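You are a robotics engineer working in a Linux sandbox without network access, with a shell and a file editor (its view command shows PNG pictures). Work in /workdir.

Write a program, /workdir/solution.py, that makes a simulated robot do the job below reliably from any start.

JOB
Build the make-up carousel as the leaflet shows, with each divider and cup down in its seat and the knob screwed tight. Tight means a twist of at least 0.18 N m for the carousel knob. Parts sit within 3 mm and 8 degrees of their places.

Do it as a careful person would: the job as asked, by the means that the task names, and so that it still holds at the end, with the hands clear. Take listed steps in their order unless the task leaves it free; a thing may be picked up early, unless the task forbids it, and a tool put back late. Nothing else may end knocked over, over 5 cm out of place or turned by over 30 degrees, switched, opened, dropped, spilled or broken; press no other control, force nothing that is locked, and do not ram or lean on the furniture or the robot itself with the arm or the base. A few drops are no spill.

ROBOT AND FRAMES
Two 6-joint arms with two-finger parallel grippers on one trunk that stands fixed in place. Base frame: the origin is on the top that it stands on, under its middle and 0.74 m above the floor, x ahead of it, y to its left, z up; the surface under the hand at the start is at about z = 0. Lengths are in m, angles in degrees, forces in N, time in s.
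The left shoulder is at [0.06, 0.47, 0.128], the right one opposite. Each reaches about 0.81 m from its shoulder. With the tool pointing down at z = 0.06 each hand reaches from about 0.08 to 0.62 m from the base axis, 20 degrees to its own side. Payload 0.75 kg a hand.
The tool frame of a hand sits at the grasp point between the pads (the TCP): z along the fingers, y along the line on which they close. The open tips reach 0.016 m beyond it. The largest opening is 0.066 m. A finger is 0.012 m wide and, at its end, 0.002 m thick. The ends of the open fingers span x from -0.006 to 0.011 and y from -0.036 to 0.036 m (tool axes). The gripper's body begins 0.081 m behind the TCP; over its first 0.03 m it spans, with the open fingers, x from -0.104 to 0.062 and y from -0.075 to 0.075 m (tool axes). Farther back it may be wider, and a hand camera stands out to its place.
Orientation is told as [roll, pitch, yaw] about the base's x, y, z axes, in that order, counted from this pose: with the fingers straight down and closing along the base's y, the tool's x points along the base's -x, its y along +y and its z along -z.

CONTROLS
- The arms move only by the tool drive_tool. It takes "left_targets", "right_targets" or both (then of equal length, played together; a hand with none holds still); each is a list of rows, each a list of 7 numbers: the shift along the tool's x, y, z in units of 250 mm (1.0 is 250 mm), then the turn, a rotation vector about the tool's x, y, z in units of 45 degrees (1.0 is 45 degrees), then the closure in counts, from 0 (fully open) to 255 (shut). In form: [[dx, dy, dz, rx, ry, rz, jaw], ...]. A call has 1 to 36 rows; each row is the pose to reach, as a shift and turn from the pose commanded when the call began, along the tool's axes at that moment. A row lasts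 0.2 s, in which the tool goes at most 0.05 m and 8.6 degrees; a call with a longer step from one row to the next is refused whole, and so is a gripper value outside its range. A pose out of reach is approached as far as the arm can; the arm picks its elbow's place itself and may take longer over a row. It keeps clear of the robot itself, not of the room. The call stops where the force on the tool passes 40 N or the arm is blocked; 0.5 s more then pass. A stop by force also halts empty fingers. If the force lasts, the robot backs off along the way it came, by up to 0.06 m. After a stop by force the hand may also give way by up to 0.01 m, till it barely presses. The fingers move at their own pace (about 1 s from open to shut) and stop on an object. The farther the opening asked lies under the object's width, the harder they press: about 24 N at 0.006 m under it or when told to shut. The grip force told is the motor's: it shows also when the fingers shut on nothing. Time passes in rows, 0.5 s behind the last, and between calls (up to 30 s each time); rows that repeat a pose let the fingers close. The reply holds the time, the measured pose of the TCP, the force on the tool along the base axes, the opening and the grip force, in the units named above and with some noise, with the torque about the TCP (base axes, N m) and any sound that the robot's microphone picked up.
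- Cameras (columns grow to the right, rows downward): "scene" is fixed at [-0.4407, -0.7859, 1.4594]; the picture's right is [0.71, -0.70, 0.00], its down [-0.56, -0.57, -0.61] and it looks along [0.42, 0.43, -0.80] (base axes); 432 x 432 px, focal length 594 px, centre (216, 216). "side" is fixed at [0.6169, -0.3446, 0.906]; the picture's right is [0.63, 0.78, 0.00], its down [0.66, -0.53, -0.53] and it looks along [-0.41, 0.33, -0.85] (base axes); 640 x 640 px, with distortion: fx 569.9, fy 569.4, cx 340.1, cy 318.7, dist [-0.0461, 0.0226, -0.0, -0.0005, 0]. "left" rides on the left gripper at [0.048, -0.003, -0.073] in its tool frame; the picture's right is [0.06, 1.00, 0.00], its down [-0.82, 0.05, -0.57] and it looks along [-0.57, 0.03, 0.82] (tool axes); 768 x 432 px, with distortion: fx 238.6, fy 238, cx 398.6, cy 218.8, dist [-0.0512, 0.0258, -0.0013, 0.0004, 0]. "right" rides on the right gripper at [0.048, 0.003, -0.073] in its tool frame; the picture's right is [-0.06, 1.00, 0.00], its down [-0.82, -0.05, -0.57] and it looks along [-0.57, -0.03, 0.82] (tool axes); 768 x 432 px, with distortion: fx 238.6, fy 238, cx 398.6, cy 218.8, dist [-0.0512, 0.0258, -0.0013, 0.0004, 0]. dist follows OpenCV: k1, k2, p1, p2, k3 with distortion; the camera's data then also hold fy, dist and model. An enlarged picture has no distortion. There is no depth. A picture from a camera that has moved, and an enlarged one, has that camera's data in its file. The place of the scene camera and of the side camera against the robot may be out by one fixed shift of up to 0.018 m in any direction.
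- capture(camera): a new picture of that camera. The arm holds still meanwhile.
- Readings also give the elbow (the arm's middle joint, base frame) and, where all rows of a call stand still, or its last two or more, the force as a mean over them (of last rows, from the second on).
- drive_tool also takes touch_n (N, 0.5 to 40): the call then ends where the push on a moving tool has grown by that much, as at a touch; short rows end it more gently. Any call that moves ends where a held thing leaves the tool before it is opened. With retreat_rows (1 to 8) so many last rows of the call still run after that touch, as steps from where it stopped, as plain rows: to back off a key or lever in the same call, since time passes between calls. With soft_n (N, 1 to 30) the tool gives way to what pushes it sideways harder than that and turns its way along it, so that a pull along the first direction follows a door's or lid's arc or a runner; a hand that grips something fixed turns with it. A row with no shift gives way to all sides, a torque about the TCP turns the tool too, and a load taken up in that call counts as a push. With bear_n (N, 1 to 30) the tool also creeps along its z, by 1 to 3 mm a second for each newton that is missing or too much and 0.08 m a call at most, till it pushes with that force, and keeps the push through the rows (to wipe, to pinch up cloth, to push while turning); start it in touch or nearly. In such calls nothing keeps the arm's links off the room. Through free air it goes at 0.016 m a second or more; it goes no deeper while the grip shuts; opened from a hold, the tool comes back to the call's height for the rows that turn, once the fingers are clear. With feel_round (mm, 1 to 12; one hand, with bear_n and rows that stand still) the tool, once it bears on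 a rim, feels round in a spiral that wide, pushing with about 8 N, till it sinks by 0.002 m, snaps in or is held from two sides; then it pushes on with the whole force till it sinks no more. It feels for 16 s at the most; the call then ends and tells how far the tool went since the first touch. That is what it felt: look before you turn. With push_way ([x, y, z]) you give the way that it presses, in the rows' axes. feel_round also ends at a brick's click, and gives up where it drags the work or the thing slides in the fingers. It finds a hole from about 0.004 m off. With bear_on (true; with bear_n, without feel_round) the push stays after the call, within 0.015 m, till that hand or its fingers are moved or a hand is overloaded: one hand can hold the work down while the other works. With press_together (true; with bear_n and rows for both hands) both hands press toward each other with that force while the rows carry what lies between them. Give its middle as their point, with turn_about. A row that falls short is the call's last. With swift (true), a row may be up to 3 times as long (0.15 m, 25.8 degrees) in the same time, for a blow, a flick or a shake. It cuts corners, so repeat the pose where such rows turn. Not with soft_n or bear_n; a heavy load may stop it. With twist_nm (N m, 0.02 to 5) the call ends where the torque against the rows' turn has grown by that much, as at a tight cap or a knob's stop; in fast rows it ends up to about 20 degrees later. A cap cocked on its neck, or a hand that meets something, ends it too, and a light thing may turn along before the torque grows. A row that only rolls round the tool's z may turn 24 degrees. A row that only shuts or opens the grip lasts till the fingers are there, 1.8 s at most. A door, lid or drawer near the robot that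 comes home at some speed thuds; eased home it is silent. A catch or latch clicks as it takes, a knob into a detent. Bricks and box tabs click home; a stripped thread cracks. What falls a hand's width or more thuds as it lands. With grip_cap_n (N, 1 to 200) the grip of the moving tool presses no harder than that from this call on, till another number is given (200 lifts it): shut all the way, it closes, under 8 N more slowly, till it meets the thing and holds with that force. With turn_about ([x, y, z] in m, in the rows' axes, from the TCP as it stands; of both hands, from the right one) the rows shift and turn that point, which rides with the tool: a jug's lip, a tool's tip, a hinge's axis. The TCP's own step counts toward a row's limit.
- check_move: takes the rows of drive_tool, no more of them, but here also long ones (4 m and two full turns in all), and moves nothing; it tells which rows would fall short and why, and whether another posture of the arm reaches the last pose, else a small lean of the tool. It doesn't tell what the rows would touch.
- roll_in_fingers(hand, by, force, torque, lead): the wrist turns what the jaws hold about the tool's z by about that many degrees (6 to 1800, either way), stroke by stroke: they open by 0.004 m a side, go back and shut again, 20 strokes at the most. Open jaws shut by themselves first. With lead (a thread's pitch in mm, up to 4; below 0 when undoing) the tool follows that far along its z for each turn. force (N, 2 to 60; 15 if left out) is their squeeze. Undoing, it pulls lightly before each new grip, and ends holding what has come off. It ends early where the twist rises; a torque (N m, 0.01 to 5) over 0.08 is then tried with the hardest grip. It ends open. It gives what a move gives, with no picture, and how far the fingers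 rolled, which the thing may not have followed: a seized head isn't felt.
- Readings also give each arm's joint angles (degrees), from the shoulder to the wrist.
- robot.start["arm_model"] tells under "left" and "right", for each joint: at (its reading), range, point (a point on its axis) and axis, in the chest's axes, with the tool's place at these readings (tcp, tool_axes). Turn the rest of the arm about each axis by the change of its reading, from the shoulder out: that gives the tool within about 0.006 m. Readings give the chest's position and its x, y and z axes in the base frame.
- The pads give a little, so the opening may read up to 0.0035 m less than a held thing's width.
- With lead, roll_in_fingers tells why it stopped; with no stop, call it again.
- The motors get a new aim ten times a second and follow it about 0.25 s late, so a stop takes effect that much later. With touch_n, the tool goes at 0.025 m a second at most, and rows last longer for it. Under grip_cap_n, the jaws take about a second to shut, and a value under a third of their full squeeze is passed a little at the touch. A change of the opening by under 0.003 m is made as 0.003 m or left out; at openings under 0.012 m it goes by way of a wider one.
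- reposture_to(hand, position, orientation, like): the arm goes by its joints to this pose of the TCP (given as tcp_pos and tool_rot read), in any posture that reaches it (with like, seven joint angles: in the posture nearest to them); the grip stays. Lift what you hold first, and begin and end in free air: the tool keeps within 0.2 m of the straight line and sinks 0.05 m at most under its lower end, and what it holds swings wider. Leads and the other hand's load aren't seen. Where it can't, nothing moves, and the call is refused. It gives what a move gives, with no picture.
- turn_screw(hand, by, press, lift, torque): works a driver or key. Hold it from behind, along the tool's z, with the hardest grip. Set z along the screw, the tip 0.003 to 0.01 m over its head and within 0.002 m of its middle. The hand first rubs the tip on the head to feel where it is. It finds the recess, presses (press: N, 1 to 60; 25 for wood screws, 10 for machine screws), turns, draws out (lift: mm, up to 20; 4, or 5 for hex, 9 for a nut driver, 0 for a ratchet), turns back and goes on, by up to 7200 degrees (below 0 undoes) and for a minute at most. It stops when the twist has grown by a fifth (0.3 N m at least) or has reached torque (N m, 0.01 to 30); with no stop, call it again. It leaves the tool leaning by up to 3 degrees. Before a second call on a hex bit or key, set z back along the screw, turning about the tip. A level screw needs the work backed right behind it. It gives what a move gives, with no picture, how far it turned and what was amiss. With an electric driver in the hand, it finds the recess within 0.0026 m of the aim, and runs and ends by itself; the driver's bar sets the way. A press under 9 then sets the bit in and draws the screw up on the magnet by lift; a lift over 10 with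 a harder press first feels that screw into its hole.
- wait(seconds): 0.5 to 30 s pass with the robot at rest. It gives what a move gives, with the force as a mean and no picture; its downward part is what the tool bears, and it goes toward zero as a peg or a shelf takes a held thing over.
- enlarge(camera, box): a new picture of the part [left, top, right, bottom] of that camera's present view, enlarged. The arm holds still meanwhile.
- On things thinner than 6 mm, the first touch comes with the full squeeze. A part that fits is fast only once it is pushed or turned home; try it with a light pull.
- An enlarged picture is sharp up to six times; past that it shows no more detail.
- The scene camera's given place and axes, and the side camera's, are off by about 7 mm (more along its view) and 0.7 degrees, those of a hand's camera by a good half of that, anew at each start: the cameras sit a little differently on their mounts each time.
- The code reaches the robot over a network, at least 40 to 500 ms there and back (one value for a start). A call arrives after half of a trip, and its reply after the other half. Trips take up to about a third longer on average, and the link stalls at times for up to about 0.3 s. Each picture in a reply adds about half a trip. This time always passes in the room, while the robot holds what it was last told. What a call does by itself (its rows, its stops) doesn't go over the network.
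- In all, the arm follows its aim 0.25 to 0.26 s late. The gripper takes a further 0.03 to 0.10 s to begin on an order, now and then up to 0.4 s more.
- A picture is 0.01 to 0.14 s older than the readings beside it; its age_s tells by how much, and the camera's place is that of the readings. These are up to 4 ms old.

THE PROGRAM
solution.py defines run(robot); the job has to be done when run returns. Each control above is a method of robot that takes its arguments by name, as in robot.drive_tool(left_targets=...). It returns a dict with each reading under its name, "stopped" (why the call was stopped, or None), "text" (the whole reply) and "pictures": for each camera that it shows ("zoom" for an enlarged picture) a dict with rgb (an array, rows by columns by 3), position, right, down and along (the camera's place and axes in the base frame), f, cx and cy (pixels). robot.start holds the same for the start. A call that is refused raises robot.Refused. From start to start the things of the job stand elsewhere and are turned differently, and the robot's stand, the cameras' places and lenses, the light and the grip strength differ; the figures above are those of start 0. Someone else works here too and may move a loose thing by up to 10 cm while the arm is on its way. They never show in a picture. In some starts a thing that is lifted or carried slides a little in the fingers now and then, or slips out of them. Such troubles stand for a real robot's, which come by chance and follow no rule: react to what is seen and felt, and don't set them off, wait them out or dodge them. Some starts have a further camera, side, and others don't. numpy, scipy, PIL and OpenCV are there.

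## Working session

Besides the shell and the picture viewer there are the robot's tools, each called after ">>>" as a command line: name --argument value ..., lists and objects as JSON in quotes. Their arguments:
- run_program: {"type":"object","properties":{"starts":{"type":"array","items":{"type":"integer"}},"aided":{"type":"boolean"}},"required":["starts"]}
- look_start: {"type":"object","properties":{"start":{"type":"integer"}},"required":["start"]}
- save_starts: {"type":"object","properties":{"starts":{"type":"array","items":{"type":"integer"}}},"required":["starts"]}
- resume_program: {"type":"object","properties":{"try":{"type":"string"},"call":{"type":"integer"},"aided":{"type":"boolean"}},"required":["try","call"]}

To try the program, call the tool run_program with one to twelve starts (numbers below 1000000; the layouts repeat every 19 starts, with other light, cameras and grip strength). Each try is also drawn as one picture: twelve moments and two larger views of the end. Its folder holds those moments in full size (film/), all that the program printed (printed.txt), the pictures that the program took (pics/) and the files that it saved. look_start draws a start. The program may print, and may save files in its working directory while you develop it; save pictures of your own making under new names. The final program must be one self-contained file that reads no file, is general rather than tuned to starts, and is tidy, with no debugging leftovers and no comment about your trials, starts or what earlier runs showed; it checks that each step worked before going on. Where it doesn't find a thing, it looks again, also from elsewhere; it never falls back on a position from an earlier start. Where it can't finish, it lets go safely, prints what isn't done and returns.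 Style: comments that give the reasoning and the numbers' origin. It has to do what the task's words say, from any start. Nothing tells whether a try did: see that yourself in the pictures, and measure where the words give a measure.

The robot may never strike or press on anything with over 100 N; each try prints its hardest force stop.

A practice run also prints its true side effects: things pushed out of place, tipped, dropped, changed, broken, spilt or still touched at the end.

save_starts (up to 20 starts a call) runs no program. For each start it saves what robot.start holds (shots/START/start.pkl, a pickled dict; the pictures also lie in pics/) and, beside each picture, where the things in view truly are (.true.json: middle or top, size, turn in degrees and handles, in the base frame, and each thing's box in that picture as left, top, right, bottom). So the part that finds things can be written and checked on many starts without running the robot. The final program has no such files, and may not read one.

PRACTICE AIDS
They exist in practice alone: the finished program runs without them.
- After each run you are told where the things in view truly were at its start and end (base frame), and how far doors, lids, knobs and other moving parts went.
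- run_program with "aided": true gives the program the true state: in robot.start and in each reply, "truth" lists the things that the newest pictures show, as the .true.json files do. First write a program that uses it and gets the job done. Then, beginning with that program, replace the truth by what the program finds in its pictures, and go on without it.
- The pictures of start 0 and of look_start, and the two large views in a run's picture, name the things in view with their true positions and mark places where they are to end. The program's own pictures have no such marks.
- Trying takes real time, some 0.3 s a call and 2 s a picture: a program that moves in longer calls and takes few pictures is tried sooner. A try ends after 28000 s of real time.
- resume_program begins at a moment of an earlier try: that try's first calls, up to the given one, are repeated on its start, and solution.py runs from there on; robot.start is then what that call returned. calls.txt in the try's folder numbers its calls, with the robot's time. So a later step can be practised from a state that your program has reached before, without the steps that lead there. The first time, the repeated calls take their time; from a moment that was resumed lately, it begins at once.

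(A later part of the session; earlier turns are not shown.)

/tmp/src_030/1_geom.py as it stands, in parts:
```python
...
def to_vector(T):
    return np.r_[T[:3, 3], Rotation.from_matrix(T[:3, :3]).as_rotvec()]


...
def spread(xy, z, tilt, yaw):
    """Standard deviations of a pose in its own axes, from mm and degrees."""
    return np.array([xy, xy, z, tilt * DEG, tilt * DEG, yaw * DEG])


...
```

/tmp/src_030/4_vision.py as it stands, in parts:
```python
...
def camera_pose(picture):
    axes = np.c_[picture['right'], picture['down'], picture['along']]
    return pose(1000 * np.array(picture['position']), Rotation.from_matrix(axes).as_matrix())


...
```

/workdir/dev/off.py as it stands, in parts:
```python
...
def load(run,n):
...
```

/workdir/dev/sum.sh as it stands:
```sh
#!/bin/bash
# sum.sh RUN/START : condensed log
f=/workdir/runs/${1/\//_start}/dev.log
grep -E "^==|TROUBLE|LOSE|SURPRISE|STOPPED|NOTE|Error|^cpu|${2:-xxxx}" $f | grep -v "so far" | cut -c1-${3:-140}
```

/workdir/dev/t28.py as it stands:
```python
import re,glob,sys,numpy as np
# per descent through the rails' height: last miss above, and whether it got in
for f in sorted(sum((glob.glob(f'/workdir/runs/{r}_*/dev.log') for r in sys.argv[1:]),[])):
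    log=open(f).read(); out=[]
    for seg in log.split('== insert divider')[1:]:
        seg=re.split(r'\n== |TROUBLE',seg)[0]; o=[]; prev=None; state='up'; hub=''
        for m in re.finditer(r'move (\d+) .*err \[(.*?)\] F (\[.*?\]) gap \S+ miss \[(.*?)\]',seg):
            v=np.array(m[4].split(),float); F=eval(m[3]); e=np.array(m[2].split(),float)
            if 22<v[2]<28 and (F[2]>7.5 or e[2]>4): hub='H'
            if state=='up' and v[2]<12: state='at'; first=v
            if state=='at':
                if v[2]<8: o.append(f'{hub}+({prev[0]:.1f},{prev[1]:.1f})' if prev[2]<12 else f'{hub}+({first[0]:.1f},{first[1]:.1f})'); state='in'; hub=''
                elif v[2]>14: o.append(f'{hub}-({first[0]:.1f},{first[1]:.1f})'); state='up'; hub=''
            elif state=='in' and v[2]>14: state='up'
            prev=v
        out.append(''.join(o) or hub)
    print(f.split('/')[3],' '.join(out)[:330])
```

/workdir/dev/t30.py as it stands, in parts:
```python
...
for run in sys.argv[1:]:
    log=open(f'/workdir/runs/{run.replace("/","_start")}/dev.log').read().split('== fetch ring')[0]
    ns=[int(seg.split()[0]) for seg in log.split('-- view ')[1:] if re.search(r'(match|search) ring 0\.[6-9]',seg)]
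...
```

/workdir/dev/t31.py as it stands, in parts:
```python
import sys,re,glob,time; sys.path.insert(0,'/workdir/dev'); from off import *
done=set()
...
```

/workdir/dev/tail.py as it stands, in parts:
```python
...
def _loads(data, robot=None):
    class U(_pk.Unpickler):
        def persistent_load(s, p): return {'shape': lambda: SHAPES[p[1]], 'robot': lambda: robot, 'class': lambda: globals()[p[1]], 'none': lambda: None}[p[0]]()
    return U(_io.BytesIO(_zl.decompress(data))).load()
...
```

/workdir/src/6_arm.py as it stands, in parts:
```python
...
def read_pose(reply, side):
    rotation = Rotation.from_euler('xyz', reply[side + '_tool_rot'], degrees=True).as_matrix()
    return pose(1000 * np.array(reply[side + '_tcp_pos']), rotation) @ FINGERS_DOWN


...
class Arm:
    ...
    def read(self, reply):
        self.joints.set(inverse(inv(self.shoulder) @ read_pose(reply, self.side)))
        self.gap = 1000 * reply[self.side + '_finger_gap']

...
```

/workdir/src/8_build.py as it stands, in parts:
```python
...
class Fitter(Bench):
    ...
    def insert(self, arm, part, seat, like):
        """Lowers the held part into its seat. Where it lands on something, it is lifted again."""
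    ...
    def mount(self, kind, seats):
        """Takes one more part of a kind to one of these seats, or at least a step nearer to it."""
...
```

>>> run_program --starts '[43,44,47,40,41,45]' --aided true

```text
start 43: the program ran to its end; ended at 2585 s after 1657 calls; force stops 0; side effects: none; picture: runs/032_start43/film.png
truly, at the start (base frame, m): carousel foot middle [0.322, 0.08, 0.026], turned -90.0 degrees; glide ring middle [0.217, 0.195, 0.011], turned 85.0 degrees; turntable tray middle [0.392, 0.309, 0.079], turned -92.0 degrees; carousel divider middle [0.242, 0.426, 0.035], turned -2.0 degrees; carousel divider middle [0.24, 0.376, 0.035], turned -2.0 degrees; carousel divider middle [0.238, 0.326, 0.035], turned -2.0 degrees; carousel divider middle [0.236, 0.276, 0.035], turned -2.0 degrees; carousel sleeve middle [0.29, 0.001, 0.017], turned 81.0 degrees; cup tray middle [0.408, -0.207, 0.016], turned -90.0 degrees; brush cup middle [0.319, -0.08, 0.029], turned -19.0 degrees; brush cup middle [0.235, -0.133, 0.029], turned -79.0 degrees; brush cup middle [0.23, -0.189, 0.029], turned -90.0 degrees; brush cup middle [0.082, -0.29, 0.023], turned -127.0 degrees; carousel sleeve middle [0.289, -0.157, 0.023], turned -76.0 degrees; ring dish middle [0.423, -0.051, 0.014], turned -48.0 degrees; carousel knob middle [0.454, 0.082, 0.016], turned 98.0 degrees
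truly, at the end (base frame, m): carousel foot middle [0.322, 0.077, 0.026], turned -90.0 degrees; glide ring middle [0.322, 0.077, 0.021], turned 101.0 degrees; turntable tray middle [0.322, 0.077, 0.098], turned -94.0 degrees; carousel divider middle [0.273, 0.077, 0.057], turned -4.0 degrees; carousel divider middle [0.369, 0.071, 0.057], turned 176.0 degrees; carousel divider middle [0.319, 0.03, 0.057], turned 86.0 degrees; carousel divider middle [0.324, 0.124, 0.057], turned -94.0 degrees; carousel sleeve middle [0.322, 0.077, 0.072], turned -93.0 degrees; cup tray middle [0.321, 0.077, 0.099], turned -4.0 degrees; brush cup middle [0.283, 0.045, 0.115], turned -10.0 degrees; brush cup middle [0.354, 0.04, 0.115], turned -49.0 degrees; brush cup middle [0.289, 0.115, 0.115], turned -95.0 degrees; brush cup middle [0.359, 0.11, 0.115], turned 109.0 degrees; carousel sleeve middle [0.321, 0.077, 0.126], turned -94.0 degrees; ring dish middle [0.321, 0.077, 0.151], turned -94.0 degrees; carousel knob middle [0.322, 0.077, 0.174], turned 140.0 degrees

start 44: the program ran to its end; ended at 2247 s after 1542 calls; force stops 0; side effects: none; picture: runs/032_start44/film.png
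truly, at the start (base frame, m): carousel foot middle [0.315, -0.016, 0.026], turned -92.0 degrees; glide ring middle [0.282, 0.094, 0.011], turned 179.0 degrees; turntable tray middle [0.397, 0.215, 0.079], turned -90.0 degrees; carousel divider middle [0.242, 0.325, 0.035], turned 0.0 degrees; carousel divider middle [0.242, 0.275, 0.035], turned 0.0 degrees; carousel divider middle [0.242, 0.225, 0.035], turned 0.0 degrees; carousel divider middle [0.242, 0.175, 0.035], turned 0.0 degrees; carousel sleeve middle [0.333, -0.185, 0.023], turned 89.0 degrees; cup tray middle [0.408, -0.307, 0.016], turned -90.0 degrees; brush cup middle [0.205, -0.137, 0.029], turned 35.0 degrees; brush cup middle [0.23, -0.221, 0.029], turned -90.0 degrees; brush cup middle [0.281, -0.281, 0.029], turned -17.0 degrees; brush cup middle [0.153, -0.281, 0.023], turned -21.0 degrees; carousel sleeve middle [0.224, -0.316, 0.023], turned 84.0 degrees; ring dish middle [0.44, -0.024, 0.008], turned -48.0 degrees; carousel knob middle [0.44, -0.094, 0.014], turned 38.0 degrees
truly, at the end (base frame, m): carousel foot middle [0.313, -0.018, 0.026], turned -92.0 degrees; glide ring middle [0.312, -0.018, 0.021], turned 176.0 degrees; turntable tray middle [0.313, -0.018, 0.098], turned -27.0 degrees; carousel divider middle [0.293, -0.062, 0.057], turned 63.0 degrees; carousel divider middle [0.335, 0.026, 0.057], turned -117.0 degrees; carousel divider middle [0.356, -0.037, 0.057], turned 153.0 degrees; carousel divider middle [0.271, 0.005, 0.057], turned -27.0 degrees; carousel sleeve middle [0.313, -0.018, 0.126], turned 63.0 degrees; cup tray middle [0.313, -0.018, 0.099], turned -117.0 degrees; brush cup middle [0.328, -0.066, 0.115], turned 35.0 degrees; brush cup middle [0.36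, -0.003, 0.115], turned -118.0 degrees; brush cup middle [0.266, -0.033, 0.115], turned 3.0 degrees; brush cup middle [0.297, 0.03, 0.115], turned -7.0 degrees; carousel sleeve middle [0.313, -0.018, 0.072], turned -117.0 degrees; ring dish middle [0.313, -0.018, 0.151], turned -27.0 degrees; carousel knob middle [0.313, -0.018, 0.174], turned 62.0 degrees

start 47: the program ran to its end; ended at 2177 s after 1385 calls; force stops 0; side effects: none; picture: runs/032_start47/film.png
truly, at the start (base frame, m): carousel foot middle [0.322, 0.03, 0.026], turned -90.0 degrees; glide ring middle [0.255, 0.142, 0.011], turned -98.0 degrees; turntable tray middle [0.377, 0.267, 0.079], turned -87.0 degrees; carousel divider middle [0.217, 0.369, 0.035], turned 3.0 degrees; carousel divider middle [0.219, 0.319, 0.035], turned 3.0 degrees; carousel divider middle [0.222, 0.269, 0.035], turned 3.0 degrees; carousel divider middle [0.225, 0.219, 0.035], turned 3.0 degrees; carousel sleeve middle [0.156, -0.186, 0.011], turned 85.0 degrees; cup tray middle [0.408, -0.257, 0.016], turned -90.0 degrees; brush cup middle [0.195, -0.074, 0.029], turned -46.0 degrees; brush cup middle [0.236, -0.176, 0.029], turned -128.0 degrees; brush cup middle [0.302, -0.253, 0.029], turned -95.0 degrees; brush cup middle [0.183, -0.347, 0.026], turned 49.0 degrees; carousel sleeve middle [0.326, -0.157, 0.023], turned -6.0 degrees; ring dish middle [0.445, 0.01, 0.008], turned 77.0 degrees; carousel knob middle [0.483, -0.087, 0.022], turned -2.0 degrees
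truly, at the end (base frame, m): carousel foot middle [0.322, 0.029, 0.026], turned -90.0 degrees; glide ring middle [0.322, 0.028, 0.021], turned -59.0 degrees; turntable tray middle [0.322, 0.029, 0.098], turned 66.0 degrees; carousel divider middle [0.341, 0.072, 0.057], turned -114.0 degrees; carousel divider middle [0.279, 0.05, 0.057], turned -24.0 degrees; carousel divider middle [0.365, 0.009, 0.057], turned 156.0 degrees; carousel divider middle [0.3, -0.014, 0.057], turned 66.0 degrees; carousel sleeve middle [0.322, 0.029, 0.126], turned 156.0 degrees; cup tray middle [0.322, 0.029, 0.099], turned -114.0 degrees; brush cup middle [0.305, 0.076, 0.115], turned -27.0 degrees; brush cup middle [0.34, -0.018, 0.115], turned -120.0 degrees; brush cup middle [0.276, 0.011, 0.115], turned -77.0 degrees; brush cup middle [0.369, 0.047, 0.115], turned -129.0 degrees; carousel sleeve middle [0.322, 0.028, 0.072], turned -115.0 degrees; ring dish middle [0.322, 0.029, 0.151], turned 66.0 degrees; carousel knob middle [0.322, 0.029, 0.18], turned 94.0 degrees
Stopped because no divider is within reach to hold the turntable by. Not in place: nothing. The knob is not tight.

start 40: the program ran to its end; ended at 2017 s after 1273 calls; force stops 0; side effects: none; picture: runs/032_start40/film.png
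truly, at the start (base frame, m): carousel foot middle [0.252, 0.037, 0.026], turned -83.0 degrees; glide ring middle [0.192, 0.165, 0.011], turned -90.0 degrees; turntable tray middle [0.347, 0.265, 0.079], turned -90.0 degrees; carousel divider middle [0.192, 0.375, 0.035], turned 0.0 degrees; carousel divider middle [0.192, 0.325, 0.035], turned 0.0 degrees; carousel divider middle [0.192, 0.275, 0.035], turned 0.0 degrees; carousel divider middle [0.192, 0.225, 0.035], turned 0.0 degrees; carousel sleeve middle [0.194, -0.071, 0.023], turned 76.0 degrees; cup tray middle [0.358, -0.257, 0.016], turned -90.0 degrees; brush cup middle [0.206, -0.117, 0.029], turned -173.0 degrees; brush cup middle [0.218, -0.177, 0.029], turned 12.0 degrees; brush cup middle [0.18, -0.239, 0.029], turned -90.0 degrees; brush cup middle [0.085, -0.304, 0.023], turned -105.0 degrees; carousel sleeve middle [0.236, -0.264, 0.023], turned -77.0 degrees; ring dish middle [0.408, -0.023, 0.008], turned -5.0 degrees; carousel knob middle [0.406, -0.148, 0.022], turned -32.0 degrees
truly, at the end (base frame, m): carousel foot middle [0.253, 0.04, 0.026], turned -84.0 degrees; glide ring middle [0.253, 0.04, 0.021], turned -89.0 degrees; turntable tray middle [0.253, 0.041, 0.098], turned -101.0 degrees; carousel divider middle [0.263, 0.087, 0.057], turned 79.0 degrees; carousel divider middle [0.3, 0.032, 0.057], turned -11.0 degrees; carousel divider middle [0.207, 0.05, 0.057], turned -11.0 degrees; carousel divider middle [0.244, -0.006, 0.057], turned 79.0 degrees; carousel sleeve middle [0.253, 0.041, 0.126], turned 78.0 degrees; cup tray middle [0.253, 0.04, 0.099], turned -102.0 degrees; brush cup middle [0.295, 0.067, 0.115], turned 173.0 degrees; brush cup middle [0.281, -0.002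, 0.115], turned 14.0 degrees; brush cup middle [0.212, 0.013, 0.115], turned -90.0 degrees; brush cup middle [0.226, 0.082, 0.115], turned 129.0 degrees; carousel sleeve middle [0.253, 0.041, 0.072], turned 79.0 degrees; ring dish middle [0.253, 0.041, 0.151], turned 78.0 degrees; carousel knob middle [0.253, 0.041, 0.174], turned -141.0 degrees

start 41: the program ran to its end; ended at 2102 s after 1301 calls; force stops 0; side effects: none; picture: runs/032_start41/film.png
truly, at the start (base frame, m): carousel foot middle [0.257, 0.038, 0.026], turned -93.0 degrees; glide ring middle [0.218, 0.16, 0.011], turned -63.0 degrees; turntable tray middle [0.358, 0.288, 0.079], turned 3.0 degrees; carousel divider middle [0.192, 0.375, 0.035], turned 0.0 degrees; carousel divider middle [0.192, 0.325, 0.035], turned 0.0 degrees; carousel divider middle [0.192, 0.275, 0.035], turned 0.0 degrees; carousel divider middle [0.192, 0.225, 0.035], turned 0.0 degrees; carousel sleeve middle [0.228, -0.314, 0.023], turned 120.0 degrees; cup tray middle [0.349, -0.249, 0.016], turned -88.0 degrees; brush cup middle [0.136, -0.1, 0.029], turned 0.0 degrees; brush cup middle [0.185, -0.169, 0.029], turned 40.0 degrees; brush cup middle [0.245, -0.243, 0.029], turned -1.0 degrees; brush cup middle [0.151, -0.356, 0.026], turned -60.0 degrees; carousel sleeve middle [0.24, -0.171, 0.023], turned -88.0 degrees; ring dish middle [0.347, -0.099, 0.014], turned 30.0 degrees; carousel knob middle [0.374, 0.036, 0.016], turned -128.0 degrees
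truly, at the end (base frame, m): carousel foot middle [0.257, 0.037, 0.026], turned -92.0 degrees; glide ring middle [0.257, 0.037, 0.021], turned -109.0 degrees; turntable tray middle [0.257, 0.037, 0.098], turned 4.0 degrees; carousel divider middle [0.253, 0.084, 0.057], turned 94.0 degrees; carousel divider middle [0.304, 0.041, 0.057], turned 4.0 degrees; carousel divider middle [0.209, 0.033, 0.057], turned 4.0 degrees; carousel divider middle [0.263, -0.011, 0.057], turned 94.0 degrees; carousel sleeve middle [0.257, 0.037, 0.126], turned -176.0 degrees; cup tray middle [0.257, 0.037, 0.099], turned -85.0 degrees; brush cup middle [0.289, 0.074, 0.115], turned -11.0 degrees; brush cup middle [0.295, 0.005, 0.115], turned 77.0 degrees; brush cup middle [0.225, -0.002, 0.115], turned 16.0 degrees; brush cup middle [0.219, 0.069, 0.115], turned 169.0 degrees; carousel sleeve middle [0.256, 0.037, 0.072], turned 5.0 degrees; ring dish middle [0.257, 0.037, 0.151], turned 94.0 degrees; carousel knob middle [0.257, 0.037, 0.174], turned 147.0 degrees

start 45: the program ran to its end; ended at 2244 s after 1428 calls; force stops 0; side effects: none; picture: runs/032_start45/film.png
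truly, at the start (base frame, m): carousel foot middle [0.324, -0.019, 0.026], turned -87.0 degrees; glide ring middle [0.242, 0.115, 0.011], turned -90.0 degrees; turntable tray middle [0.385, 0.161, 0.079], turned 93.0 degrees; carousel divider middle [0.242, 0.325, 0.035], turned 0.0 degrees; carousel divider middle [0.242, 0.275, 0.035], turned 0.0 degrees; carousel divider middle [0.242, 0.225, 0.035], turned 0.0 degrees; carousel divider middle [0.242, 0.175, 0.035], turned 0.0 degrees; carousel sleeve middle [0.274, -0.122, 0.023], turned 147.0 degrees; cup tray middle [0.408, -0.307, 0.016], turned -90.0 degrees; brush cup middle [0.208, -0.145, 0.029], turned -80.0 degrees; brush cup middle [0.297, -0.309, 0.029], turned -14.0 degrees; brush cup middle [0.23, -0.289, 0.029], turned -90.0 degrees; brush cup middle [0.143, -0.307, 0.023], turned -71.0 degrees; carousel sleeve middle [0.302, -0.225, 0.023], turned -90.0 degrees; ring dish middle [0.452, -0.165, 0.014], turned -90.0 degrees; carousel knob middle [0.477, -0.011, 0.016], turned 156.0 degrees
truly, at the end (base frame, m): carousel foot middle [0.323, -0.022, 0.026], turned -87.0 degrees; glide ring middle [0.323, -0.022, 0.021], turned -113.0 degrees; turntable tray middle [0.323, -0.022, 0.098], turned -29.0 degrees; carousel divider middle [0.363, -0.047, 0.057], turned 151.0 degrees; carousel divider middle [0.281, 0.001, 0.057], turned -29.0 degrees; carousel divider middle [0.346, 0.02, 0.057], turned -118.0 degrees; carousel divider middle [0.3, -0.064, 0.057], turned 61.0 degrees; carousel sleeve middle [0.323, -0.022, 0.072], turned 61.0 degrees; cup tray middle [0.323, -0.022, 0.099], turned -30.0 degrees; brush cup middle [0.336, -0.07, 0.115], turned -83.0 degrees; brush cup middle [0.372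, -0.009, 0.115], turned -26.0 degrees; brush cup middle [0.275, -0.035, 0.115], turned -76.0 degrees; brush cup middle [0.311, 0.026, 0.115], turned -134.0 degrees; carousel sleeve middle [0.323, -0.022, 0.126], turned -29.0 degrees; ring dish middle [0.323, -0.022, 0.151], turned -30.0 degrees; carousel knob middle [0.323, -0.022, 0.174], turned 77.0 degrees
```

```bash
cd /workdir; for s in 43 44 47 40 41 45; do echo "## $s"; dev/sum.sh 032/$s xxxx 170 | grep -vE "^== (mount|insert|fetch|stroke|built|fasten)|NOTE" | uniq -c | tr '\n' ';' | sed 's/  */ /g' | cut -c1-900; echo; done; python3 dev/t28.py 032; ls runs/032_start47; cat runs/032_start47/printed.txt | tail -3
```

```text
## 43
 1 LOSE sleeve [ 510. -121. 20.]; 2 SURPRISE sleeve; 1 == set down call 124; 1 == spin -90 call 409; 1 !! TROUBLE the divider is not down in its seat; 1 SURPRISE divider; 1 == spin -90 call 640; 1 == spin -90 call 664; 1 LOSE cup tray [ 401. -210. 16.]; 1 !! TROUBLE the cup tray has been moved; 1 !! TROUBLE the sleeve does not go in; 7 SURPRISE cup tray; 1 SURPRISE divider; 1 STOPPED 1637 stopped in row 23 (left hand): the torque grew by the amount asked; the commanded pose is now the measured one; 1 STOPPED 1648 stopped in row 19 (left hand): the torque grew by the amount asked; the commanded pose is now the measured one; 1 cpu 304;

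## 44
 1 == set down call 97; 1 == set down call 146; 1 == spin -90 call 479; 1 SURPRISE turntable; 1 !! TROUBLE the divider does not go in; 1 == spin 90 call 672; 1 == spin 90 call 767; 1 == spin 90 call 792; 4 SURPRISE cup tray; 1 STOPPED 1527 stopped in row 23 (right hand): the torque grew by the amount asked; the commanded pose is now the measured one; 1 STOPPED 1533 stopped in row 21 (right hand): the torque grew by the amount asked; the commanded pose is now the measured one; 1 cpu 253;

## 47
 1 SURPRISE cup; 1 == set down call 96; 1 SURPRISE turntable; 1 !! TROUBLE the divider does not go in; 1 == spin 90 call 506; 1 == spin 90 call 596; 1 !! TROUBLE something is in the way of the grip on the turntable; 1 == spin 90 call 606; 1 == spin 90 call 700; 1 !! TROUBLE something is in the way of the grip on the turntable; 1 == spin 90 call 710; 2 SURPRISE sleeve; 1 == set down call 905; 1 SURPRISE sleeve; 4 SURPRISE cup tray; 1 SURPRISE turntable; 1 SURPRISE cup tray; 1 SURPRISE turntable; 1 SURPRISE cup tray; 2 SURPRISE turntable; 1 SURPRISE cup tray; 1 SURPRISE cup; 7 !! TROUBLE no divider is within reach to hold the turntable by; 1 cpu 197;

## 40
 1 SURPRISE ring; 1 == spin -90 call 339; 1 == spin -90 call 427; 1 == spin -90 call 525; 2 SURPRISE divider; 6 SURPRISE cup tray; 1 SURPRISE cup; 2 SURPRISE divider; 1 STOPPED 1253 stopped in row 27 (left hand): the torque grew by the amount asked; the commanded pose is now the measured one; 1 STOPPED 1264 stopped in row 20 (left hand): the torque grew by the amount asked; the commanded pose is now the measured one; 1 cpu 220;

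## 41
 1 SURPRISE divider; 1 !! TROUBLE something is in the way of the grip on the ring; 1 == spin -90 call 381; 1 == spin -90 call 472; 1 SURPRISE divider; 1 == spin -90 call 562; 1 SURPRISE divider; 4 SURPRISE cup tray; 1 SURPRISE divider; 1 STOPPED 1281 stopped in row 21 (left hand): the torque grew by the amount asked; the commanded pose is now the measured one; 1 STOPPED 1292 stopped in row 24 (left hand): the torque grew by the amount asked; the commanded pose is now the measured one; 1 cpu 227;

## 45
 1 SURPRISE sleeve; 1 == set down call 93; 1 == spin -90 call 381; 1 == spin -90 call 484; 1 !! TROUBLE the divider does not go in; 1 SURPRISE turntable; 1 == spin 90 call 679; 2 SURPRISE cup tray; 1 STOPPED 1411 stopped in row 35 (right hand): the torque grew by the amount asked; the commanded pose is now the measured one; 1 STOPPED 1419 stopped in row 16 (right hand): the torque grew by the amount asked; the commanded pose is now the measured one; 1 cpu 243;

032_start40 +(-0.3,-0.7) +(0.1,-0.1) +(-1.0,-1.5) +(-0.4,0.0)
032_start41 +(-0.3,-0.4) +(-1.2,-1.3) +(-0.8,-0.8) +(-0.3,-0.1)
032_start43 +(0.7,0.2) +(0.5,-1.6) +(0.3,1.6) +(-0.2,-1.5) -(0.5,1.2)+(0.1,1.3)
032_start44 +(-0.8,-0.3) -(-0.8,-3.0)-(-0.3,-1.1)-(-0.3,-2.1)-(-0.3,-0.0) +(-0.1,-0.4) +(-0.5,0.3) +(-0.3,-0.8)
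032_start45 +(0.4,0.1) +(-0.3,-1.9) -(0.1,-3.7)-(0.2,-1.7)-(0.1,0.1)-(0.3,-0.7) -(1.4,-1.9)+(-0.7,0.9) -(0.4,-1.9)+(0.1,1.5)
032_start47 -(-0.4,-2.0)-(0.5,0.4)-(0.3,-1.9)-(0.5,-0.4) +(-0.8,-0.3) +(-0.5,1.1) +(-1.8,1.5) +(-0.4,0.2)
arm.txt
calls.txt
dev.log
film
film.png
pics
printed.txt
rec.txt
s
solution.py
truth.txt
v
Stopped because no divider is within reach to hold the turntable by. Not in place: nothing. The knob is not tight.
```

```bash
cd /workdir; awk '/== insert divider/{c++} c==1' runs/032_start47/dev.log | sed -n '1,75p' | grep -v "^-- view" | sed -E 's/ sd \[.*//; s/at \[[^]]*\] //; s/(\.[0-9])[0-9]+/\1/g; s/ +/ /g; s/gap [0-9.]+//' | cut -c1-130
```

```text
== insert divider in hand [-0.4 0.2 -0.4 -0.1 -0.0 0.0]
 move 366 left n=69 err [ 2.1 -1.5 0.9] F [0.6, -0.4, 2.7]  miss [ 0.7 -2.6 47.9 -0.5 -0.2 0.2]
 jaw 367 right 66.0 -> 66.0 grip 0.0
 move 368 right n=30 err [-4.4 1.0 -0.9] F [-0.4, -7.2, -3.0]  
 match turntable 0.8 n=484 d [-0.1 -0.0 -0.1 -0.0 0.0 -0.0]
 match divider 0.7 n=62 d [ 0.4 0.0 -0.5 0.0 -0.1 0. ]
 match turntable 0.8 n=766 d [-0.0 -0.3 -0.1 -0.0 -0.0 -0.0]
 match divider 0.8 n=75 d [ 0.9 0.0 -2.3 -0.0 -0.1 -0.2]
 CHECK miss [-0.4 -0.4 43.5 -0.3 -0.0 0.2]
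 move 371 left n=1 err [ 0.0 -2.0 0.2 ] F [1.2, -2.2, 2.9]  miss [-0.9 0.0 41.5 -0.0 0.2 -0.4 ]
 move 372 left n=1 err [-0.7 -1.0 -0.4 ] F [0.9, -1.5, 2.8]  miss [ 0.5 0.9 37.8 0.0 -0. -0.3 ]
 move 373 left n=1 err [ 1.1 -0.1 0.7] F [0.6, -1.5, 2.7]  miss [ 1.5 -1.1 35.8 -0.0 0.1 -0.2]
 move 374 left n=1 err [0.8 0.1 0.0] F [1.1, -2.9, 3.0]  miss [ 2.1 -0.8 32.0 -0.0 -0.0 -0.0]
 move 375 left n=1 err [ 0.4 0.7 -0.6] F [1.8, -2.1, 3.2]  miss [ 2.8 -0.3 31.3 0.0 -0.1 0.0]
 match turntable 0.8 n=434 d [ 0.0 0.1 -0.1 0.0 0.0 0.0]
 match divider 0.8 n=62 d [-0.1 -0.0 -0.0 -0.0 0.1 0.0]
 match turntable 0.8 n=763 d [ 0.1 0.0 -0.1 0.0 -0. -0.0]
 match divider 0.8 n=76 d [ 0.1 -0. -0.4 -0.0 0.1 -0.1]
 CHECK miss [ 2.5 0.8 31.2 0.1 -0.3 0.0]
 move 378 left n=1 err [0.9 0.3 1.1] F [0.8, -0.7, 3.0]  miss [ 2.3 -1.1 29.0 -0. -0.0 0.2]
 move 379 left n=1 err [ 0.5 -0.3 -0.1 ] F [1.0, -1.4, 3.0]  miss [ 1.7 -0.6 23.8 -0. -0.1 0.2]
 move 380 left n=1 err [-1.7 -0.1 -1.7] F [1.8, -2.1, 2.9]  miss [ 1.7 2.1 18.2 0.3 0.0 0.1]
 move 381 left n=1 err [-0.7 0.7 -2.2] F [1.9, -1.0, 2.1]  miss [ 2.7 0.8 17.7 0.0 -0. 0.1]
 move 382 left n=1 err [-0.7 0.8 -2.3] F [1.0, -1.1, -0.2]  miss [ 2.8 0.8 17.6 0.0 -0. 0.0]
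 move 383 left n=1 err [-0.7 0.9 -2.4] F [-0.7, -0.3, -0.9]  miss [ 2.9 0.8 17.5 0.0 -0. 0.0]
 move 384 left n=1 err [-1.1 1.3 -2.3] F [-4.3, 5.8, -2.6]  miss [ 3.5 1.4 17.6 0.2 -0.2 0.1]
 move 385 left n=1 err [-0.9 0.9 -1.2] F [-3.5, 5.5, -2.1]  miss [ 3.1 1.2 18.7 0.2 -0.2 0.1]
 move 386 left n=1 err [-0.4 1.3 -1.1] F [-3.8, 4.3, -1.6]  miss [ 3.8 0.5 18.7 0.0 -0.4 -0.1]
 match turntable 0.8 n=350 d [ 0.1 0.0 -0.1 -0.0 0. 0.0]
 match divider 0.8 n=61 d [-0.3 -0.0 0.0 -0.0 0.1 -0.0]
 match turntable 0.8 n=737 d [-0.1 -0.1 0.0 -0.0 -0.0 -0.0]
 match divider 0.8 n=76 d [ 0.4 0.3 0.0 0.0 -0.1 -0.1]
 CHECK miss [ 3.2 1.6 19.3 0.0 -0.3 -0.1]
 move 389 left n=1 err [0.3 1.2 2.1] F [-3.7, 7.4, -0.5]  miss [ 2.3 -0.5 19.6 -0.0 -0.1 -0.1]
 move 390 left n=1 err [-0.1 -0.1 1.8] F [-3.9, 5.5, 0.3]  miss [ 0. 0.1 16.8 -0.0 -0.1 -0.2]
 move 391 left n=1 err [-0.0 -0.7 0.7] F [-3.5, 6.3, 0.4]  miss [-0.4 0.0 15.2 -0.0 -0.2 -0.2]
 move 392 left n=1 err [ 1.3 -0.5 2.6] F [-0.6, 3.8, 2.3]  miss [-0.6 -1.5 15.2 -0.1 -0. -0.1]
 move 393 left n=1 err [ 2.4 -0.2 2.5] F [1.5, 0.3, 3.1]  miss [-0.5 -2.7 13.2 -0.3 0.2 0.0]
 move 394 left n=1 err [1.8 0.1 1.3 ] F [2.1, -2.5, 6.8]  miss [-0.4 -2.0 10.1 -0.1 0.4 0.4 ]
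 move 395 left n=1 err [1.9 0.1 3.2 ] F [0.9, 2.8, 7.5]  miss [-0.4 -2.1 10.1 -0.1 0.4 0.4 ]
 move 396 left n=1 err [2.2 0.4 4.7 ] F [1.6, 1.3, 14.0]  miss [-0.2 -2.6 9.7 -0.3 0.5 0.3]
 match turntable 0.7 n=339 d [ 0.2 0.5 -0.2 0.7 -0.3 -2.9]
 match divider 0.8 n=59 d [-0.2 -0.2 0.0 -0.3 0.1 0.2 ]
 match turntable 0.6 n=717 d [ 0.1 0.4 0.0 0.8 0.1 -0.2]
 match turntable 0.8 n=700 d [ 0.1 0.4 0.1 0.7 0.1 -4.4]
 match turntable 0.8 n=700 d [ 0.0 0.0 0.0 0.0 -0. -0. ]
 SURPRISE turntable
 match divider 0.7 n=52 d [ 0.1 0.0 -0.1 -0.1 -0.0 -0.2 ]
 CHECK miss [-0.2 4.5 10.6 -0.2 -0.7 7.8]
 move 399 left n=2 err [-3.8 -1.2 -6.2] F [0.5, -1.6, -4.8]  miss [-1.0 9.7 16.3 0.2 -1.8 7.2]
 match turntable 0.8 n=383 d [ 0.2 0.1 0.0 -0.9 0.0 0.7]
 match divider 0.7 n=60 d [-0.2 0.0 0.0 0.0 0.1 -0.0]
 match turntable 0.8 n=689 d [ 0.2 -0.2 -0.2 -0.6 -0.0 0.1]
 match divider 0.8 n=75 d [ 0.1 0.1 0.0 -0.0 -0.1 -0.1]
 CHECK miss [-1.2 10.0 16.2 0.3 -0.8 6.4]
 move 402 left n=1 err [ 0.2 -0.0 0.3] F [-5.2, 6.6, -1.1]  miss [ 0.0 3.0 20.0 0.1 0.0 4.4]
 move 403 left n=1 err [-0.3 0.2 0.6] F [-4.3, 5.2, 0.9]  miss [ 0.0 2. 18.0 0.0 0.1 2.4]
 move 404 left n=1 err [-0.5 0.2 -0.1] F [-5.4, 7.2, -1.2]  miss [ 0.1 0.4 14.8 -0.1 0.0 -0.2]
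 move 405 left n=1 err [-0.2 0.1 -1.4] F [-6.0, 6.7, -0.6]  miss [ 0.2 0.3 13.0 0.0 -0.1 0.1]
 move 406 left n=1 err [-0.1 0.2 -1.5] F [-3.9, 5.8, -0.7]  miss [ 0.4 0.4 11.0 0.2 -0.2 0.1]
 move 407 left n=1 err [-0. 0.0 0.2] F [-3.0, 4.2, 0.5]  miss [ 0.2 0.3 10.9 0.2 -0.2 0.1]
 move 408 left n=1 err [1.3 0.0 1.6] F [0.9, 0.8, 4.2]  miss [ 0.2 -1.4 10.4 -0.1 -0.0 -0.6]
 move 409 left n=1 err [1.8 0.0 3.4] F [-0.4, 3.8, 8.5]  miss [ 0.2 -2.0 10.3 -0.2 -0.0 -0.6]
 match turntable 0.8 n=340 d [-0.5 0.0 -0.3 0.0 -0.2 -3.6]
```

```bash
cd /workdir; python3 - <<'P'
import numpy as np
np.set_printoptions(precision=2,suppress=True,linewidth=200,floatmode='fixed',sign=' ')
for l in open('runs/032_start47/arm.txt'):
    c,side,t,held,q0,qa,q,F,M=eval(l)
    if 366<=c<=409 and side=='left':
        q0,qa,q=map(np.array,(q0,qa,q)); print(c,'daim',(qa[-1]-qa[0])[[0,1,2,4]],'dq',(q-q0)[[0,1,2,4]],'aim-q',(qa[-1]-q)[[0,1,2,4]])
P
```

```text
366 daim [-12.66  54.49 -59.17   5.76] dq [-12.76  54.44 -60.37   6.29] aim-q [ 0.05  0.23  0.51 -0.23]
371 daim [ 0.08 -0.02  0.75 -0.57] dq [ 0.17  0.09  0.30 -0.39] aim-q [ 0.14  0.04  0.74 -0.40]
372 daim [ 0.08 -0.03  0.66 -0.59] dq [-0.01  0.01  0.69 -0.49] aim-q [ 0.23  0.00  0.72 -0.50]
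373 daim [ 0.09  0.05  0.49 -0.56] dq [ 0.27  0.05  0.33 -0.50] aim-q [ 0.04  0.01  0.88 -0.56]
374 daim [-0.05  0.12  0.49 -0.53] dq [-0.03  0.11  0.57 -0.62] aim-q [ 0.02  0.01  0.80 -0.47]
375 daim [-0.04 -0.02  0.04 -0.00] dq [ 0.01 -0.02  0.15 -0.00] aim-q [-0.03  0.00  0.69 -0.47]
378 daim [-0.00  0.13  0.52 -0.77] dq [ 0.16  0.12  0.28 -0.69] aim-q [-0.06  0.06  0.89 -0.61]
379 daim [-0.01  0.18  0.64 -0.83] dq [-0.10  0.31  0.56 -0.87] aim-q [ 0.02 -0.07  0.97 -0.57]
380 daim [ 0.04  0.11  0.62 -0.78] dq [-0.02  0.07  1.03 -0.99] aim-q [ 0.09 -0.04  0.56 -0.35]
381 daim [ 0.02 -0.01 -0.17  0.10] dq [ 0.04 -0.07  0.19 -0.24] aim-q [ 0.07  0.02  0.20 -0.02]
382 daim [-0.00  0.02 -0.26  0.22] dq [ 0.01 -0.00  0.03 -0.01] aim-q [ 0.05  0.05 -0.08  0.21]
383 daim [-0.01  0.03 -0.27  0.22] dq [ 0.01 -0.01  0.03 -0.02] aim-q [ 0.04  0.08 -0.39  0.46]
384 daim [-0.01  0.03 -0.29  0.24] dq [ 0.00  0.06 -0.13  0.34] aim-q [ 0.02  0.05 -0.55  0.35]
385 daim [-0.01  0.00 -0.23  0.06] dq [-0.01  0.02 -0.25  0.23] aim-q [ 0.02  0.04 -0.53  0.18]
386 daim [-0.01 -0.01 -0.10 -0.05] dq [-0.03  0.02 -0.07  0.10] aim-q [ 0.04  0.01 -0.56  0.03]
389 daim [-0.17  0.29 -0.04 -0.39] dq [ 0.16  0.15 -0.26 -0.13] aim-q [-0.15  0.22 -0.35 -0.32]
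390 daim [-0.13  0.40  0.10 -0.52] dq [-0.23  0.44 -0.12 -0.33] aim-q [-0.05  0.18 -0.13 -0.51]
391 daim [ 0.03  0.06  0.20 -0.29] dq [-0.06  0.24 -0.06 -0.11] aim-q [ 0.05  0.01  0.13 -0.70]
392 daim [ 0.06  0.04  0.41 -0.52] dq [ 0.17 -0.00  0.02 -0.23] aim-q [-0.06  0.04  0.52 -0.98]
393 daim [-0.02  0.09  0.50 -0.56] dq [ 0.10  0.00  0.42 -0.70] aim-q [-0.19  0.13  0.60 -0.83]
394 daim [-0.08  0.15  0.40 -0.36] dq [ 0.10 -0.01  0.69 -0.81] aim-q [-0.36  0.30  0.31 -0.39]
395 daim [-0.12  0.21  0.15 -0.12] dq [ 0.01  0.01 -0.02  0.01] aim-q [-0.50  0.50  0.47 -0.52]
396 daim [-0.13  0.27  0.26 -0.28] dq [ 0.02 -0.11  0.26 -0.34] aim-q [-0.64  0.88  0.47 -0.45]
399 daim [-0.01 -1.98 -2.36  3.12] dq [-0.70  0.04 -1.35  2.41] aim-q [ 0.18 -1.08 -0.61  0.25]
402 daim [ 0.78  1.22 -0.47 -0.06] dq [ 1.12 -0.01 -0.62  0.17] aim-q [ 0.02  0.21 -0.44 -0.10]
403 daim [ 0.25  0.49 -0.27 -0.01] dq [ 0.25  0.30 -0.06 -0.10] aim-q [ 0.02  0.40 -0.64 -0.01]
404 daim [ 0.27  0.58 -0.37  0.09] dq [ 0.21  0.54 -0.21 -0.04] aim-q [ 0.07  0.44 -0.80  0.12]
405 daim [ 0.02  0.10  0.14  0.04] dq [ 0.00  0.30 -0.14  0.09] aim-q [ 0.08  0.25 -0.52  0.07]
406 daim [ 0.01  0.05  0.45 -0.28] dq [ 0.05  0.25  0.00 -0.03] aim-q [ 0.04  0.05 -0.08 -0.18]
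407 daim [-0.01 -0.02  0.27 -0.42] dq [-0.00  0.05 -0.05  0.01] aim-q [ 0.03 -0.01  0.24 -0.61]
408 daim [-0.01  0.02  0.40 -0.58] dq [ 0.11 -0.04  0.19 -0.48] aim-q [-0.08  0.05  0.45 -0.71]
409 daim [-0.06  0.10  0.40 -0.50] dq [ 0.02  0.02 -0.00 -0.08] aim-q [-0.17  0.13  0.85 -1.12]
```

```bash
cd /workdir; cat > dev/t32.py <<'P'
import sys,glob,json; sys.path.insert(0,'/workdir/dev'); from off import *
for run in sys.argv[1:]:
    d=f'/workdir/runs/{run.replace("/","_start")}'
    R={}
    for l in open(d+'/rec.txt'):
        c,n,k,r=eval(l); R[c]=r
    import re
    views=re.findall(r'-- view \d+ (\w+) f=\d+ call (\d+)',open(d+'/dev.log').read())
    fs=sorted(glob.glob(d+'/pics/*_zoom.json'),key=lambda f:int(f.split('/')[-1].split('_')[0]))
    _,b=S._loads(open(d+'/s/001.pkl','rb').read())
    moved={eval(l)[0]:eval(l) for l in open(d+'/arm.txt')}
    D={}
    for (side,c),f in zip(views[::-1],fs[::-1]):
        c=int(c); p=max(k for k in R if k<c); arm=getattr(b,side)
        T=camera_pose(json.load(open(f)))@inv(arm.mount); A=read_pose(R[p],side)
        m=moved[p]; key=side,('idle' if m[1]!=side else 'step' if len(m[5])<=2 else 'long')
        D.setdefault(key,[]).append(to_vector(inv(A)@T)/spread(1,1,1,1))
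    for k,v in sorted(D.items()): print(run,k,len(v),'mean',np.mean(v,0),'sd',np.std(v,0))
P
python3 dev/t32.py 032/47 032/40; tail -1 runs/032_start47/rec.txt | cut -c1-900
```

```text
032/47 ('left', 'idle') 43 mean [-0.08 -0.83 -0.41  0.01  0.06 -0.05] sd [0.24 0.21 0.21 0.04 0.03 0.03]
032/47 ('left', 'long') 69 mean [-0.11 -0.6  -0.3   0.01  0.04 -0.04] sd [0.32 0.5  0.21 0.05 0.03 0.03]
032/47 ('left', 'step') 61 mean [-0.12 -0.58 -0.16  0.02  0.04 -0.05] sd [0.45 0.54 0.24 0.05 0.05 0.04]
032/47 ('right', 'idle') 57 mean [ 0.93 -0.19 -0.14 -0.02 -0.11  0.03] sd [0.23 0.3  0.22 0.04 0.03 0.03]
032/47 ('right', 'long') 50 mean [ 0.85  0.01 -0.19 -0.01 -0.12  0.02] sd [0.52 0.52 0.38 0.04 0.06 0.03]
032/47 ('right', 'step') 42 mean [ 1.12  0.15 -0.05 -0.02 -0.11  0.02] sd [0.4  0.63 0.31 0.05 0.05 0.03]
032/40 ('left', 'idle') 42 mean [ 1.    0.8   0.02 -0.05  0.06  0.04] sd [0.21 0.33 0.18 0.03 0.03 0.03]
032/40 ('left', 'long') 54 mean [ 0.83  0.32 -0.06 -0.03  0.05  0.02] sd [0.45 0.66 0.21 0.05 0.04 0.03]
032/40 ('left', 'step') 44 mean [ 0.94  0.5   0.08 -0.02  0.05  0.03] sd [0.5  0.53 0.22 0.04 0.05 0.04]
032/40 ('right', 'idle') 41 mean [-0.69  0.96  0.07  0.01  0.03  0.01] sd [0.27 0.16 0.14 0.04 0.04 0.03]
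032/40 ('right', 'long') 52 mean [-0.81  0.76 -0.01  0.02  0.03  0.02] sd [0.51 0.44 0.29 0.04 0.05 0.03]
032/40 ('right', 'step') 48 mean [-0.9   0.82  0.28  0.02  0.04  0.02] sd [0.37 0.4  0.31 0.04 0.04 0.04]
(1385, 'drive_tool', {}, {'stopped': None, 'time': 2176.8, 'left_tcp_pos': [0.2991, 0.3396, 0.2578], 'left_tool_rot': [1.5, -9.9, -30.2], 'left_force': [3.8, -2.4, 3.8], 'left_mean force': [4.53, -3.23, 3.74], 'left_moment': [0.1, 0.2, 0.0], 'left_finger_gap': 0.0657, 'left_gripper_force': 0.1, 'left_joint angles': [29.6, -22.7, 0.0, 107.6, -1.3, 85.3, -0.6], 'right_tcp_pos': [0.2995, -0.3464, 0.2605], 'right_tool_rot': [-1.7, -9.9, 26.7], 'right_force': [0.2, -0.2, -0.1], 'right_mean force': [0.17, 0.27, -0.05], 'right_moment': [0.01, -0.01, -0.01], 'right_finger_gap': 0.0414, 'right_gripper_force': 0.2, 'right_joint angles': [28.8, -23.1, 0.0, 107.4, -2.1, 85.9, 2.2], "left joints allow a turn about the tool's z of": [170.0, -170.0]})
```

```bash
cd /workdir; cat > dev/t33.py <<'P'
import sys,glob,json,re; sys.path.insert(0,'/workdir/dev'); from off import *
for run in sys.argv[1:]:
    d=f'/workdir/runs/{run.replace("/","_start")}'
    R={}
    for l in open(d+'/rec.txt'):
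        c,n,k,r=eval(l); R[c]=r
    views=re.findall(r'-- view \d+ (\w+) f=\d+ call (\d+)',open(d+'/dev.log').read())
    fs=sorted(glob.glob(d+'/pics/*_zoom.json'),key=lambda f:int(f.split('/')[-1].split('_')[0]))
    _,b=S._loads(open(d+'/s/001.pkl','rb').read())
    moved={eval(l)[0]:eval(l) for l in open(d+'/arm.txt')}
    D={'left':[],'right':[]}
    for (side,c),f in zip(views[::-1],fs[::-1]):
        c=int(c); p=max(k for k in R if k<c)
        if moved[p][1]!=side:
            A=read_pose(R[p],side); C=camera_pose(json.load(open(f))); D[side].append(np.r_[(inv(A)@C)[:3,3],A[:3,:3].ravel(),(C-A)[:3,3]])
    for s,v in D.items():
        v=np.array(v); M=np.concatenate([np.c_[x[3:12].reshape(3,3),np.eye(3)] for x in v]); y=v[:,12:].ravel(); x=np.linalg.lstsq(M,y,rcond=None)[0]
        print(run,s,'start',getattr(b,s).mount[:3,3],'later',v[:,:3].mean(0),'sd',v[:,:3].std(0),'tool+world fit',x,'res',np.std(M@x-y).round(2))
P
python3 dev/t33.py 032/47 032/40 032/41 032/43; python3 - <<'P'
import pickle,glob
s=pickle.load(open(sorted(glob.glob('/workdir/shots/*/start.pkl'))[0],'rb')); p=s['pictures']['left']; print({k:v for k,v in p.items() if k!='rgb'})
P
cat $(ls /workdir/runs/032_start47/pics/*zoom.json | head -1)
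```

```text
032/47 left start [ 48.48  -2.6  -72.74] later [ 48.33  -3.46 -73.2 ] sd [0.24 0.21 0.21] tool+world fit [ 47.68  -2.85 -72.99  -0.89   0.28  -0.16] res 0.17
032/47 right start [ 46.92   1.99 -72.81] later [ 47.99   1.79 -72.87] sd [0.25 0.33 0.21] tool+world fit [ 47.86   2.76 -73.06   0.86  -0.59  -0.19] res 0.16
032/40 left start [ 46.78  -2.9  -72.87] later [ 47.71  -2.13 -72.89] sd [0.21 0.33 0.18] tool+world fit [ 47.75  -2.98 -73.32   0.95   0.01  -0.35] res 0.16
032/40 right start [ 48.75   2.86 -72.93] later [ 48.01   3.85 -72.89] sd [0.28 0.16 0.13] tool+world fit [ 47.78   2.56 -72.97  -1.25   0.41  -0.15] res 0.15
032/41 left start [ 48.16  -2.35 -72.82] later [ 48.4   -3.31 -73.34] sd [0.15 0.18 0.18] tool+world fit [ 48.15  -2.33 -72.62  -1.13   0.2    0.49] res 0.16
032/41 right start [ 47.19   2.26 -72.81] later [ 48.39   2.18 -73.17] sd [0.18 0.24 0.17] tool+world fit [ 47.62   2.81 -73.18   0.4   -0.86  -0.39] res 0.15
032/43 left start [ 48.47  -2.79 -73.02] later [ 48.22  -3.67 -73.35] sd [0.21 0.19 0.21] tool+world fit [ 47.72  -2.77 -73.15  -1.04   0.1   -0.24] res 0.15
032/43 right start [ 46.59   2.2  -72.91] later [ 47.87   1.74 -72.78] sd [0.41 0.14 0.26] tool+world fit [ 48.19   2.79 -72.31   0.9   -0.67   0.59] res 0.14
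{'position': array([0.2779, 0.1325, 0.3316]), 'right': array([-0.0556,  0.9984,  0.0131]), 'down': array([0.8228, 0.0384, 0.5669]), 'along': array([ 0.5656,  0.0422, -0.8236]), 'f': 238.6, 'cx': 398.6, 'cy': 218.8, 'fy': 238.0, 'dist': array([-0.0512,  0.0258, -0.0013,  0.0004,  0.    ]), 'model': 'radial', 'age_s': 0.035}
{"position": [0.2192, 0.3618, 0.3576], "right": [0.5133, 0.8581, -0.018], "down": [0.5558, -0.3163, 0.7688], "along": [0.654, -0.4046, -0.6393], "f": 299.0, "cx": 385.2, "cy": 280.8, "age_s": 0.115}
```

```bash
cd /workdir; cat > dev/t34.py <<'P'
import sys,glob,numpy as np
np.set_printoptions(precision=2,suppress=True,linewidth=200,floatmode='fixed',sign=' ')
for d in sorted(sum((glob.glob(f'/workdir/runs/{r}_*') for r in sys.argv[1:]),[])):
  rows=[eval(l) for l in open(d+'/arm.txt')]
  for side in 'left','right':
    out=[]
    for kind in 'step','long':
      f=[];sd=[]
      for j in range(6):
        X=[];y=[]
        for c,s,t,held,q0,qa,q,F,M in rows:
            if s!=side or F[2]>7 or (len(qa)==2)!=(kind=='step'): continue
            qa=np.array(qa)[:,j]; dq=q[j]-q0[j]; last=qa[-1]-qa[max(-len(qa),-6)]
            if abs(last)>0.2 and abs(dq)>0.25 and (kind=='long' or dq*last>0): X.append([np.sign(last),1,held is not None]); y.append(qa[-1]-q[j])
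        X=np.array(X,float);y=np.array(y)
        x=np.linalg.lstsq(X,y,rcond=None)[0] if len(y)>8 else [np.nan]*3; f.append(x[0]); sd.append(np.std(X@x-y) if len(y)>8 else np.nan)
      out+=[kind,np.array(f)]+([np.array(sd)] if kind=='step' else [])
    print(d[-11:],side[0],*out)
P
python3 dev/t34.py 032; python3 - <<'P'
import sys,glob,pickle; sys.path.insert(0,'/workdir/dev'); from off import *
v=np.array([[(inv(read_pose(s,k))@camera_pose(s['pictures'][k]))[:3,3] for k in ('left','right')] for s in (pickle.load(open(f,'rb')) for f in glob.glob('/workdir/shots/*/start.pkl'))])
print(len(v),v.mean(0),v.min(0),v.max(0))
P
```

```text
032_start40 l step [ 0.30  0.75  0.42  0.11  0.18  0.10] [ 0.23  0.16  0.26  0.26  0.23  0.32] long [-0.10  0.38  0.26  0.05  0.14  3.26]
032_start40 r step [ 0.24  0.98  0.11 -0.04  0.11  0.04] [ 0.18  0.27  0.40  0.38  0.30  0.42] long [ 0.03  0.46  0.31  0.03  0.14  0.13]
032_start41 l step [ 0.13  0.69  0.26 -0.02  0.03  0.12] [ 0.21  0.16  0.19  0.31  0.26  0.35] long [-0.08  0.41  0.38 -0.01  0.26  3.92]
032_start41 r step [ 0.13  0.98  0.10  0.01  0.20  0.01] [ 0.12  0.24  0.37  0.37  0.31  0.39] long [-0.03  0.50  0.31  0.02  0.21  0.07]
032_start43 l step [ 0.08  0.27  0.33  0.24  0.15  0.18] [ 0.21  0.25  0.30  0.30  0.30  0.34] long [ 0.10  0.38  0.21  0.09  0.16  2.88]
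032_start43 r step [ 0.16  1.00  0.40  0.15  0.23  0.23] [ 0.11  0.30  0.41  0.29  0.34  0.28] long [-0.07  0.48  0.35  0.04  0.23  0.14]
032_start44 l step [ 0.17  0.18  0.25  0.06  0.10  0.11] [ 0.20  0.29  0.33  0.22  0.31  0.30] long [ 0.03  0.47  0.35  0.17  0.15  0.25]
032_start44 r step [ 0.06  0.88  0.10 -0.04  0.15  0.15] [ 0.15  0.32  0.40  0.42  0.32  0.39] long [ 0.00  0.45  0.24  0.09  0.14  2.98]
032_start45 l step [ 0.13  0.82  0.39  0.10  0.17  0.14] [ 0.20  0.19  0.27  0.30  0.28  0.32] long [-0.04  0.54  0.29  0.12  0.16  0.13]
032_start45 r step [ 0.10  0.79  0.30  0.15  0.01  0.18] [ 0.15  0.17  0.31  0.34  0.27  0.46] long [-0.03  0.46  0.35  0.08  0.14  0.44]
032_start47 l step [ 0.17  0.97  0.34  0.07  0.17  0.07] [ 0.19  0.22  0.29  0.27  0.27  0.26] long [-0.05  0.47  0.32  0.12  0.13  0.14]
032_start47 r step [ 0.24  0.96  0.24  0.08  0.16  0.17] [ 0.14  0.37  0.36  0.40  0.28  0.34] long [-0.05  0.55  0.26  0.15  0.11  0.17]
19 [[ 47.74  -2.76 -72.92]
 [ 47.63   2.77 -72.8 ]] [[ 46.89  -3.86 -73.22]
 [ 46.25   1.75 -73.04]] [[ 48.93  -2.   -72.65]
 [ 48.95   4.05 -72.61]]
```

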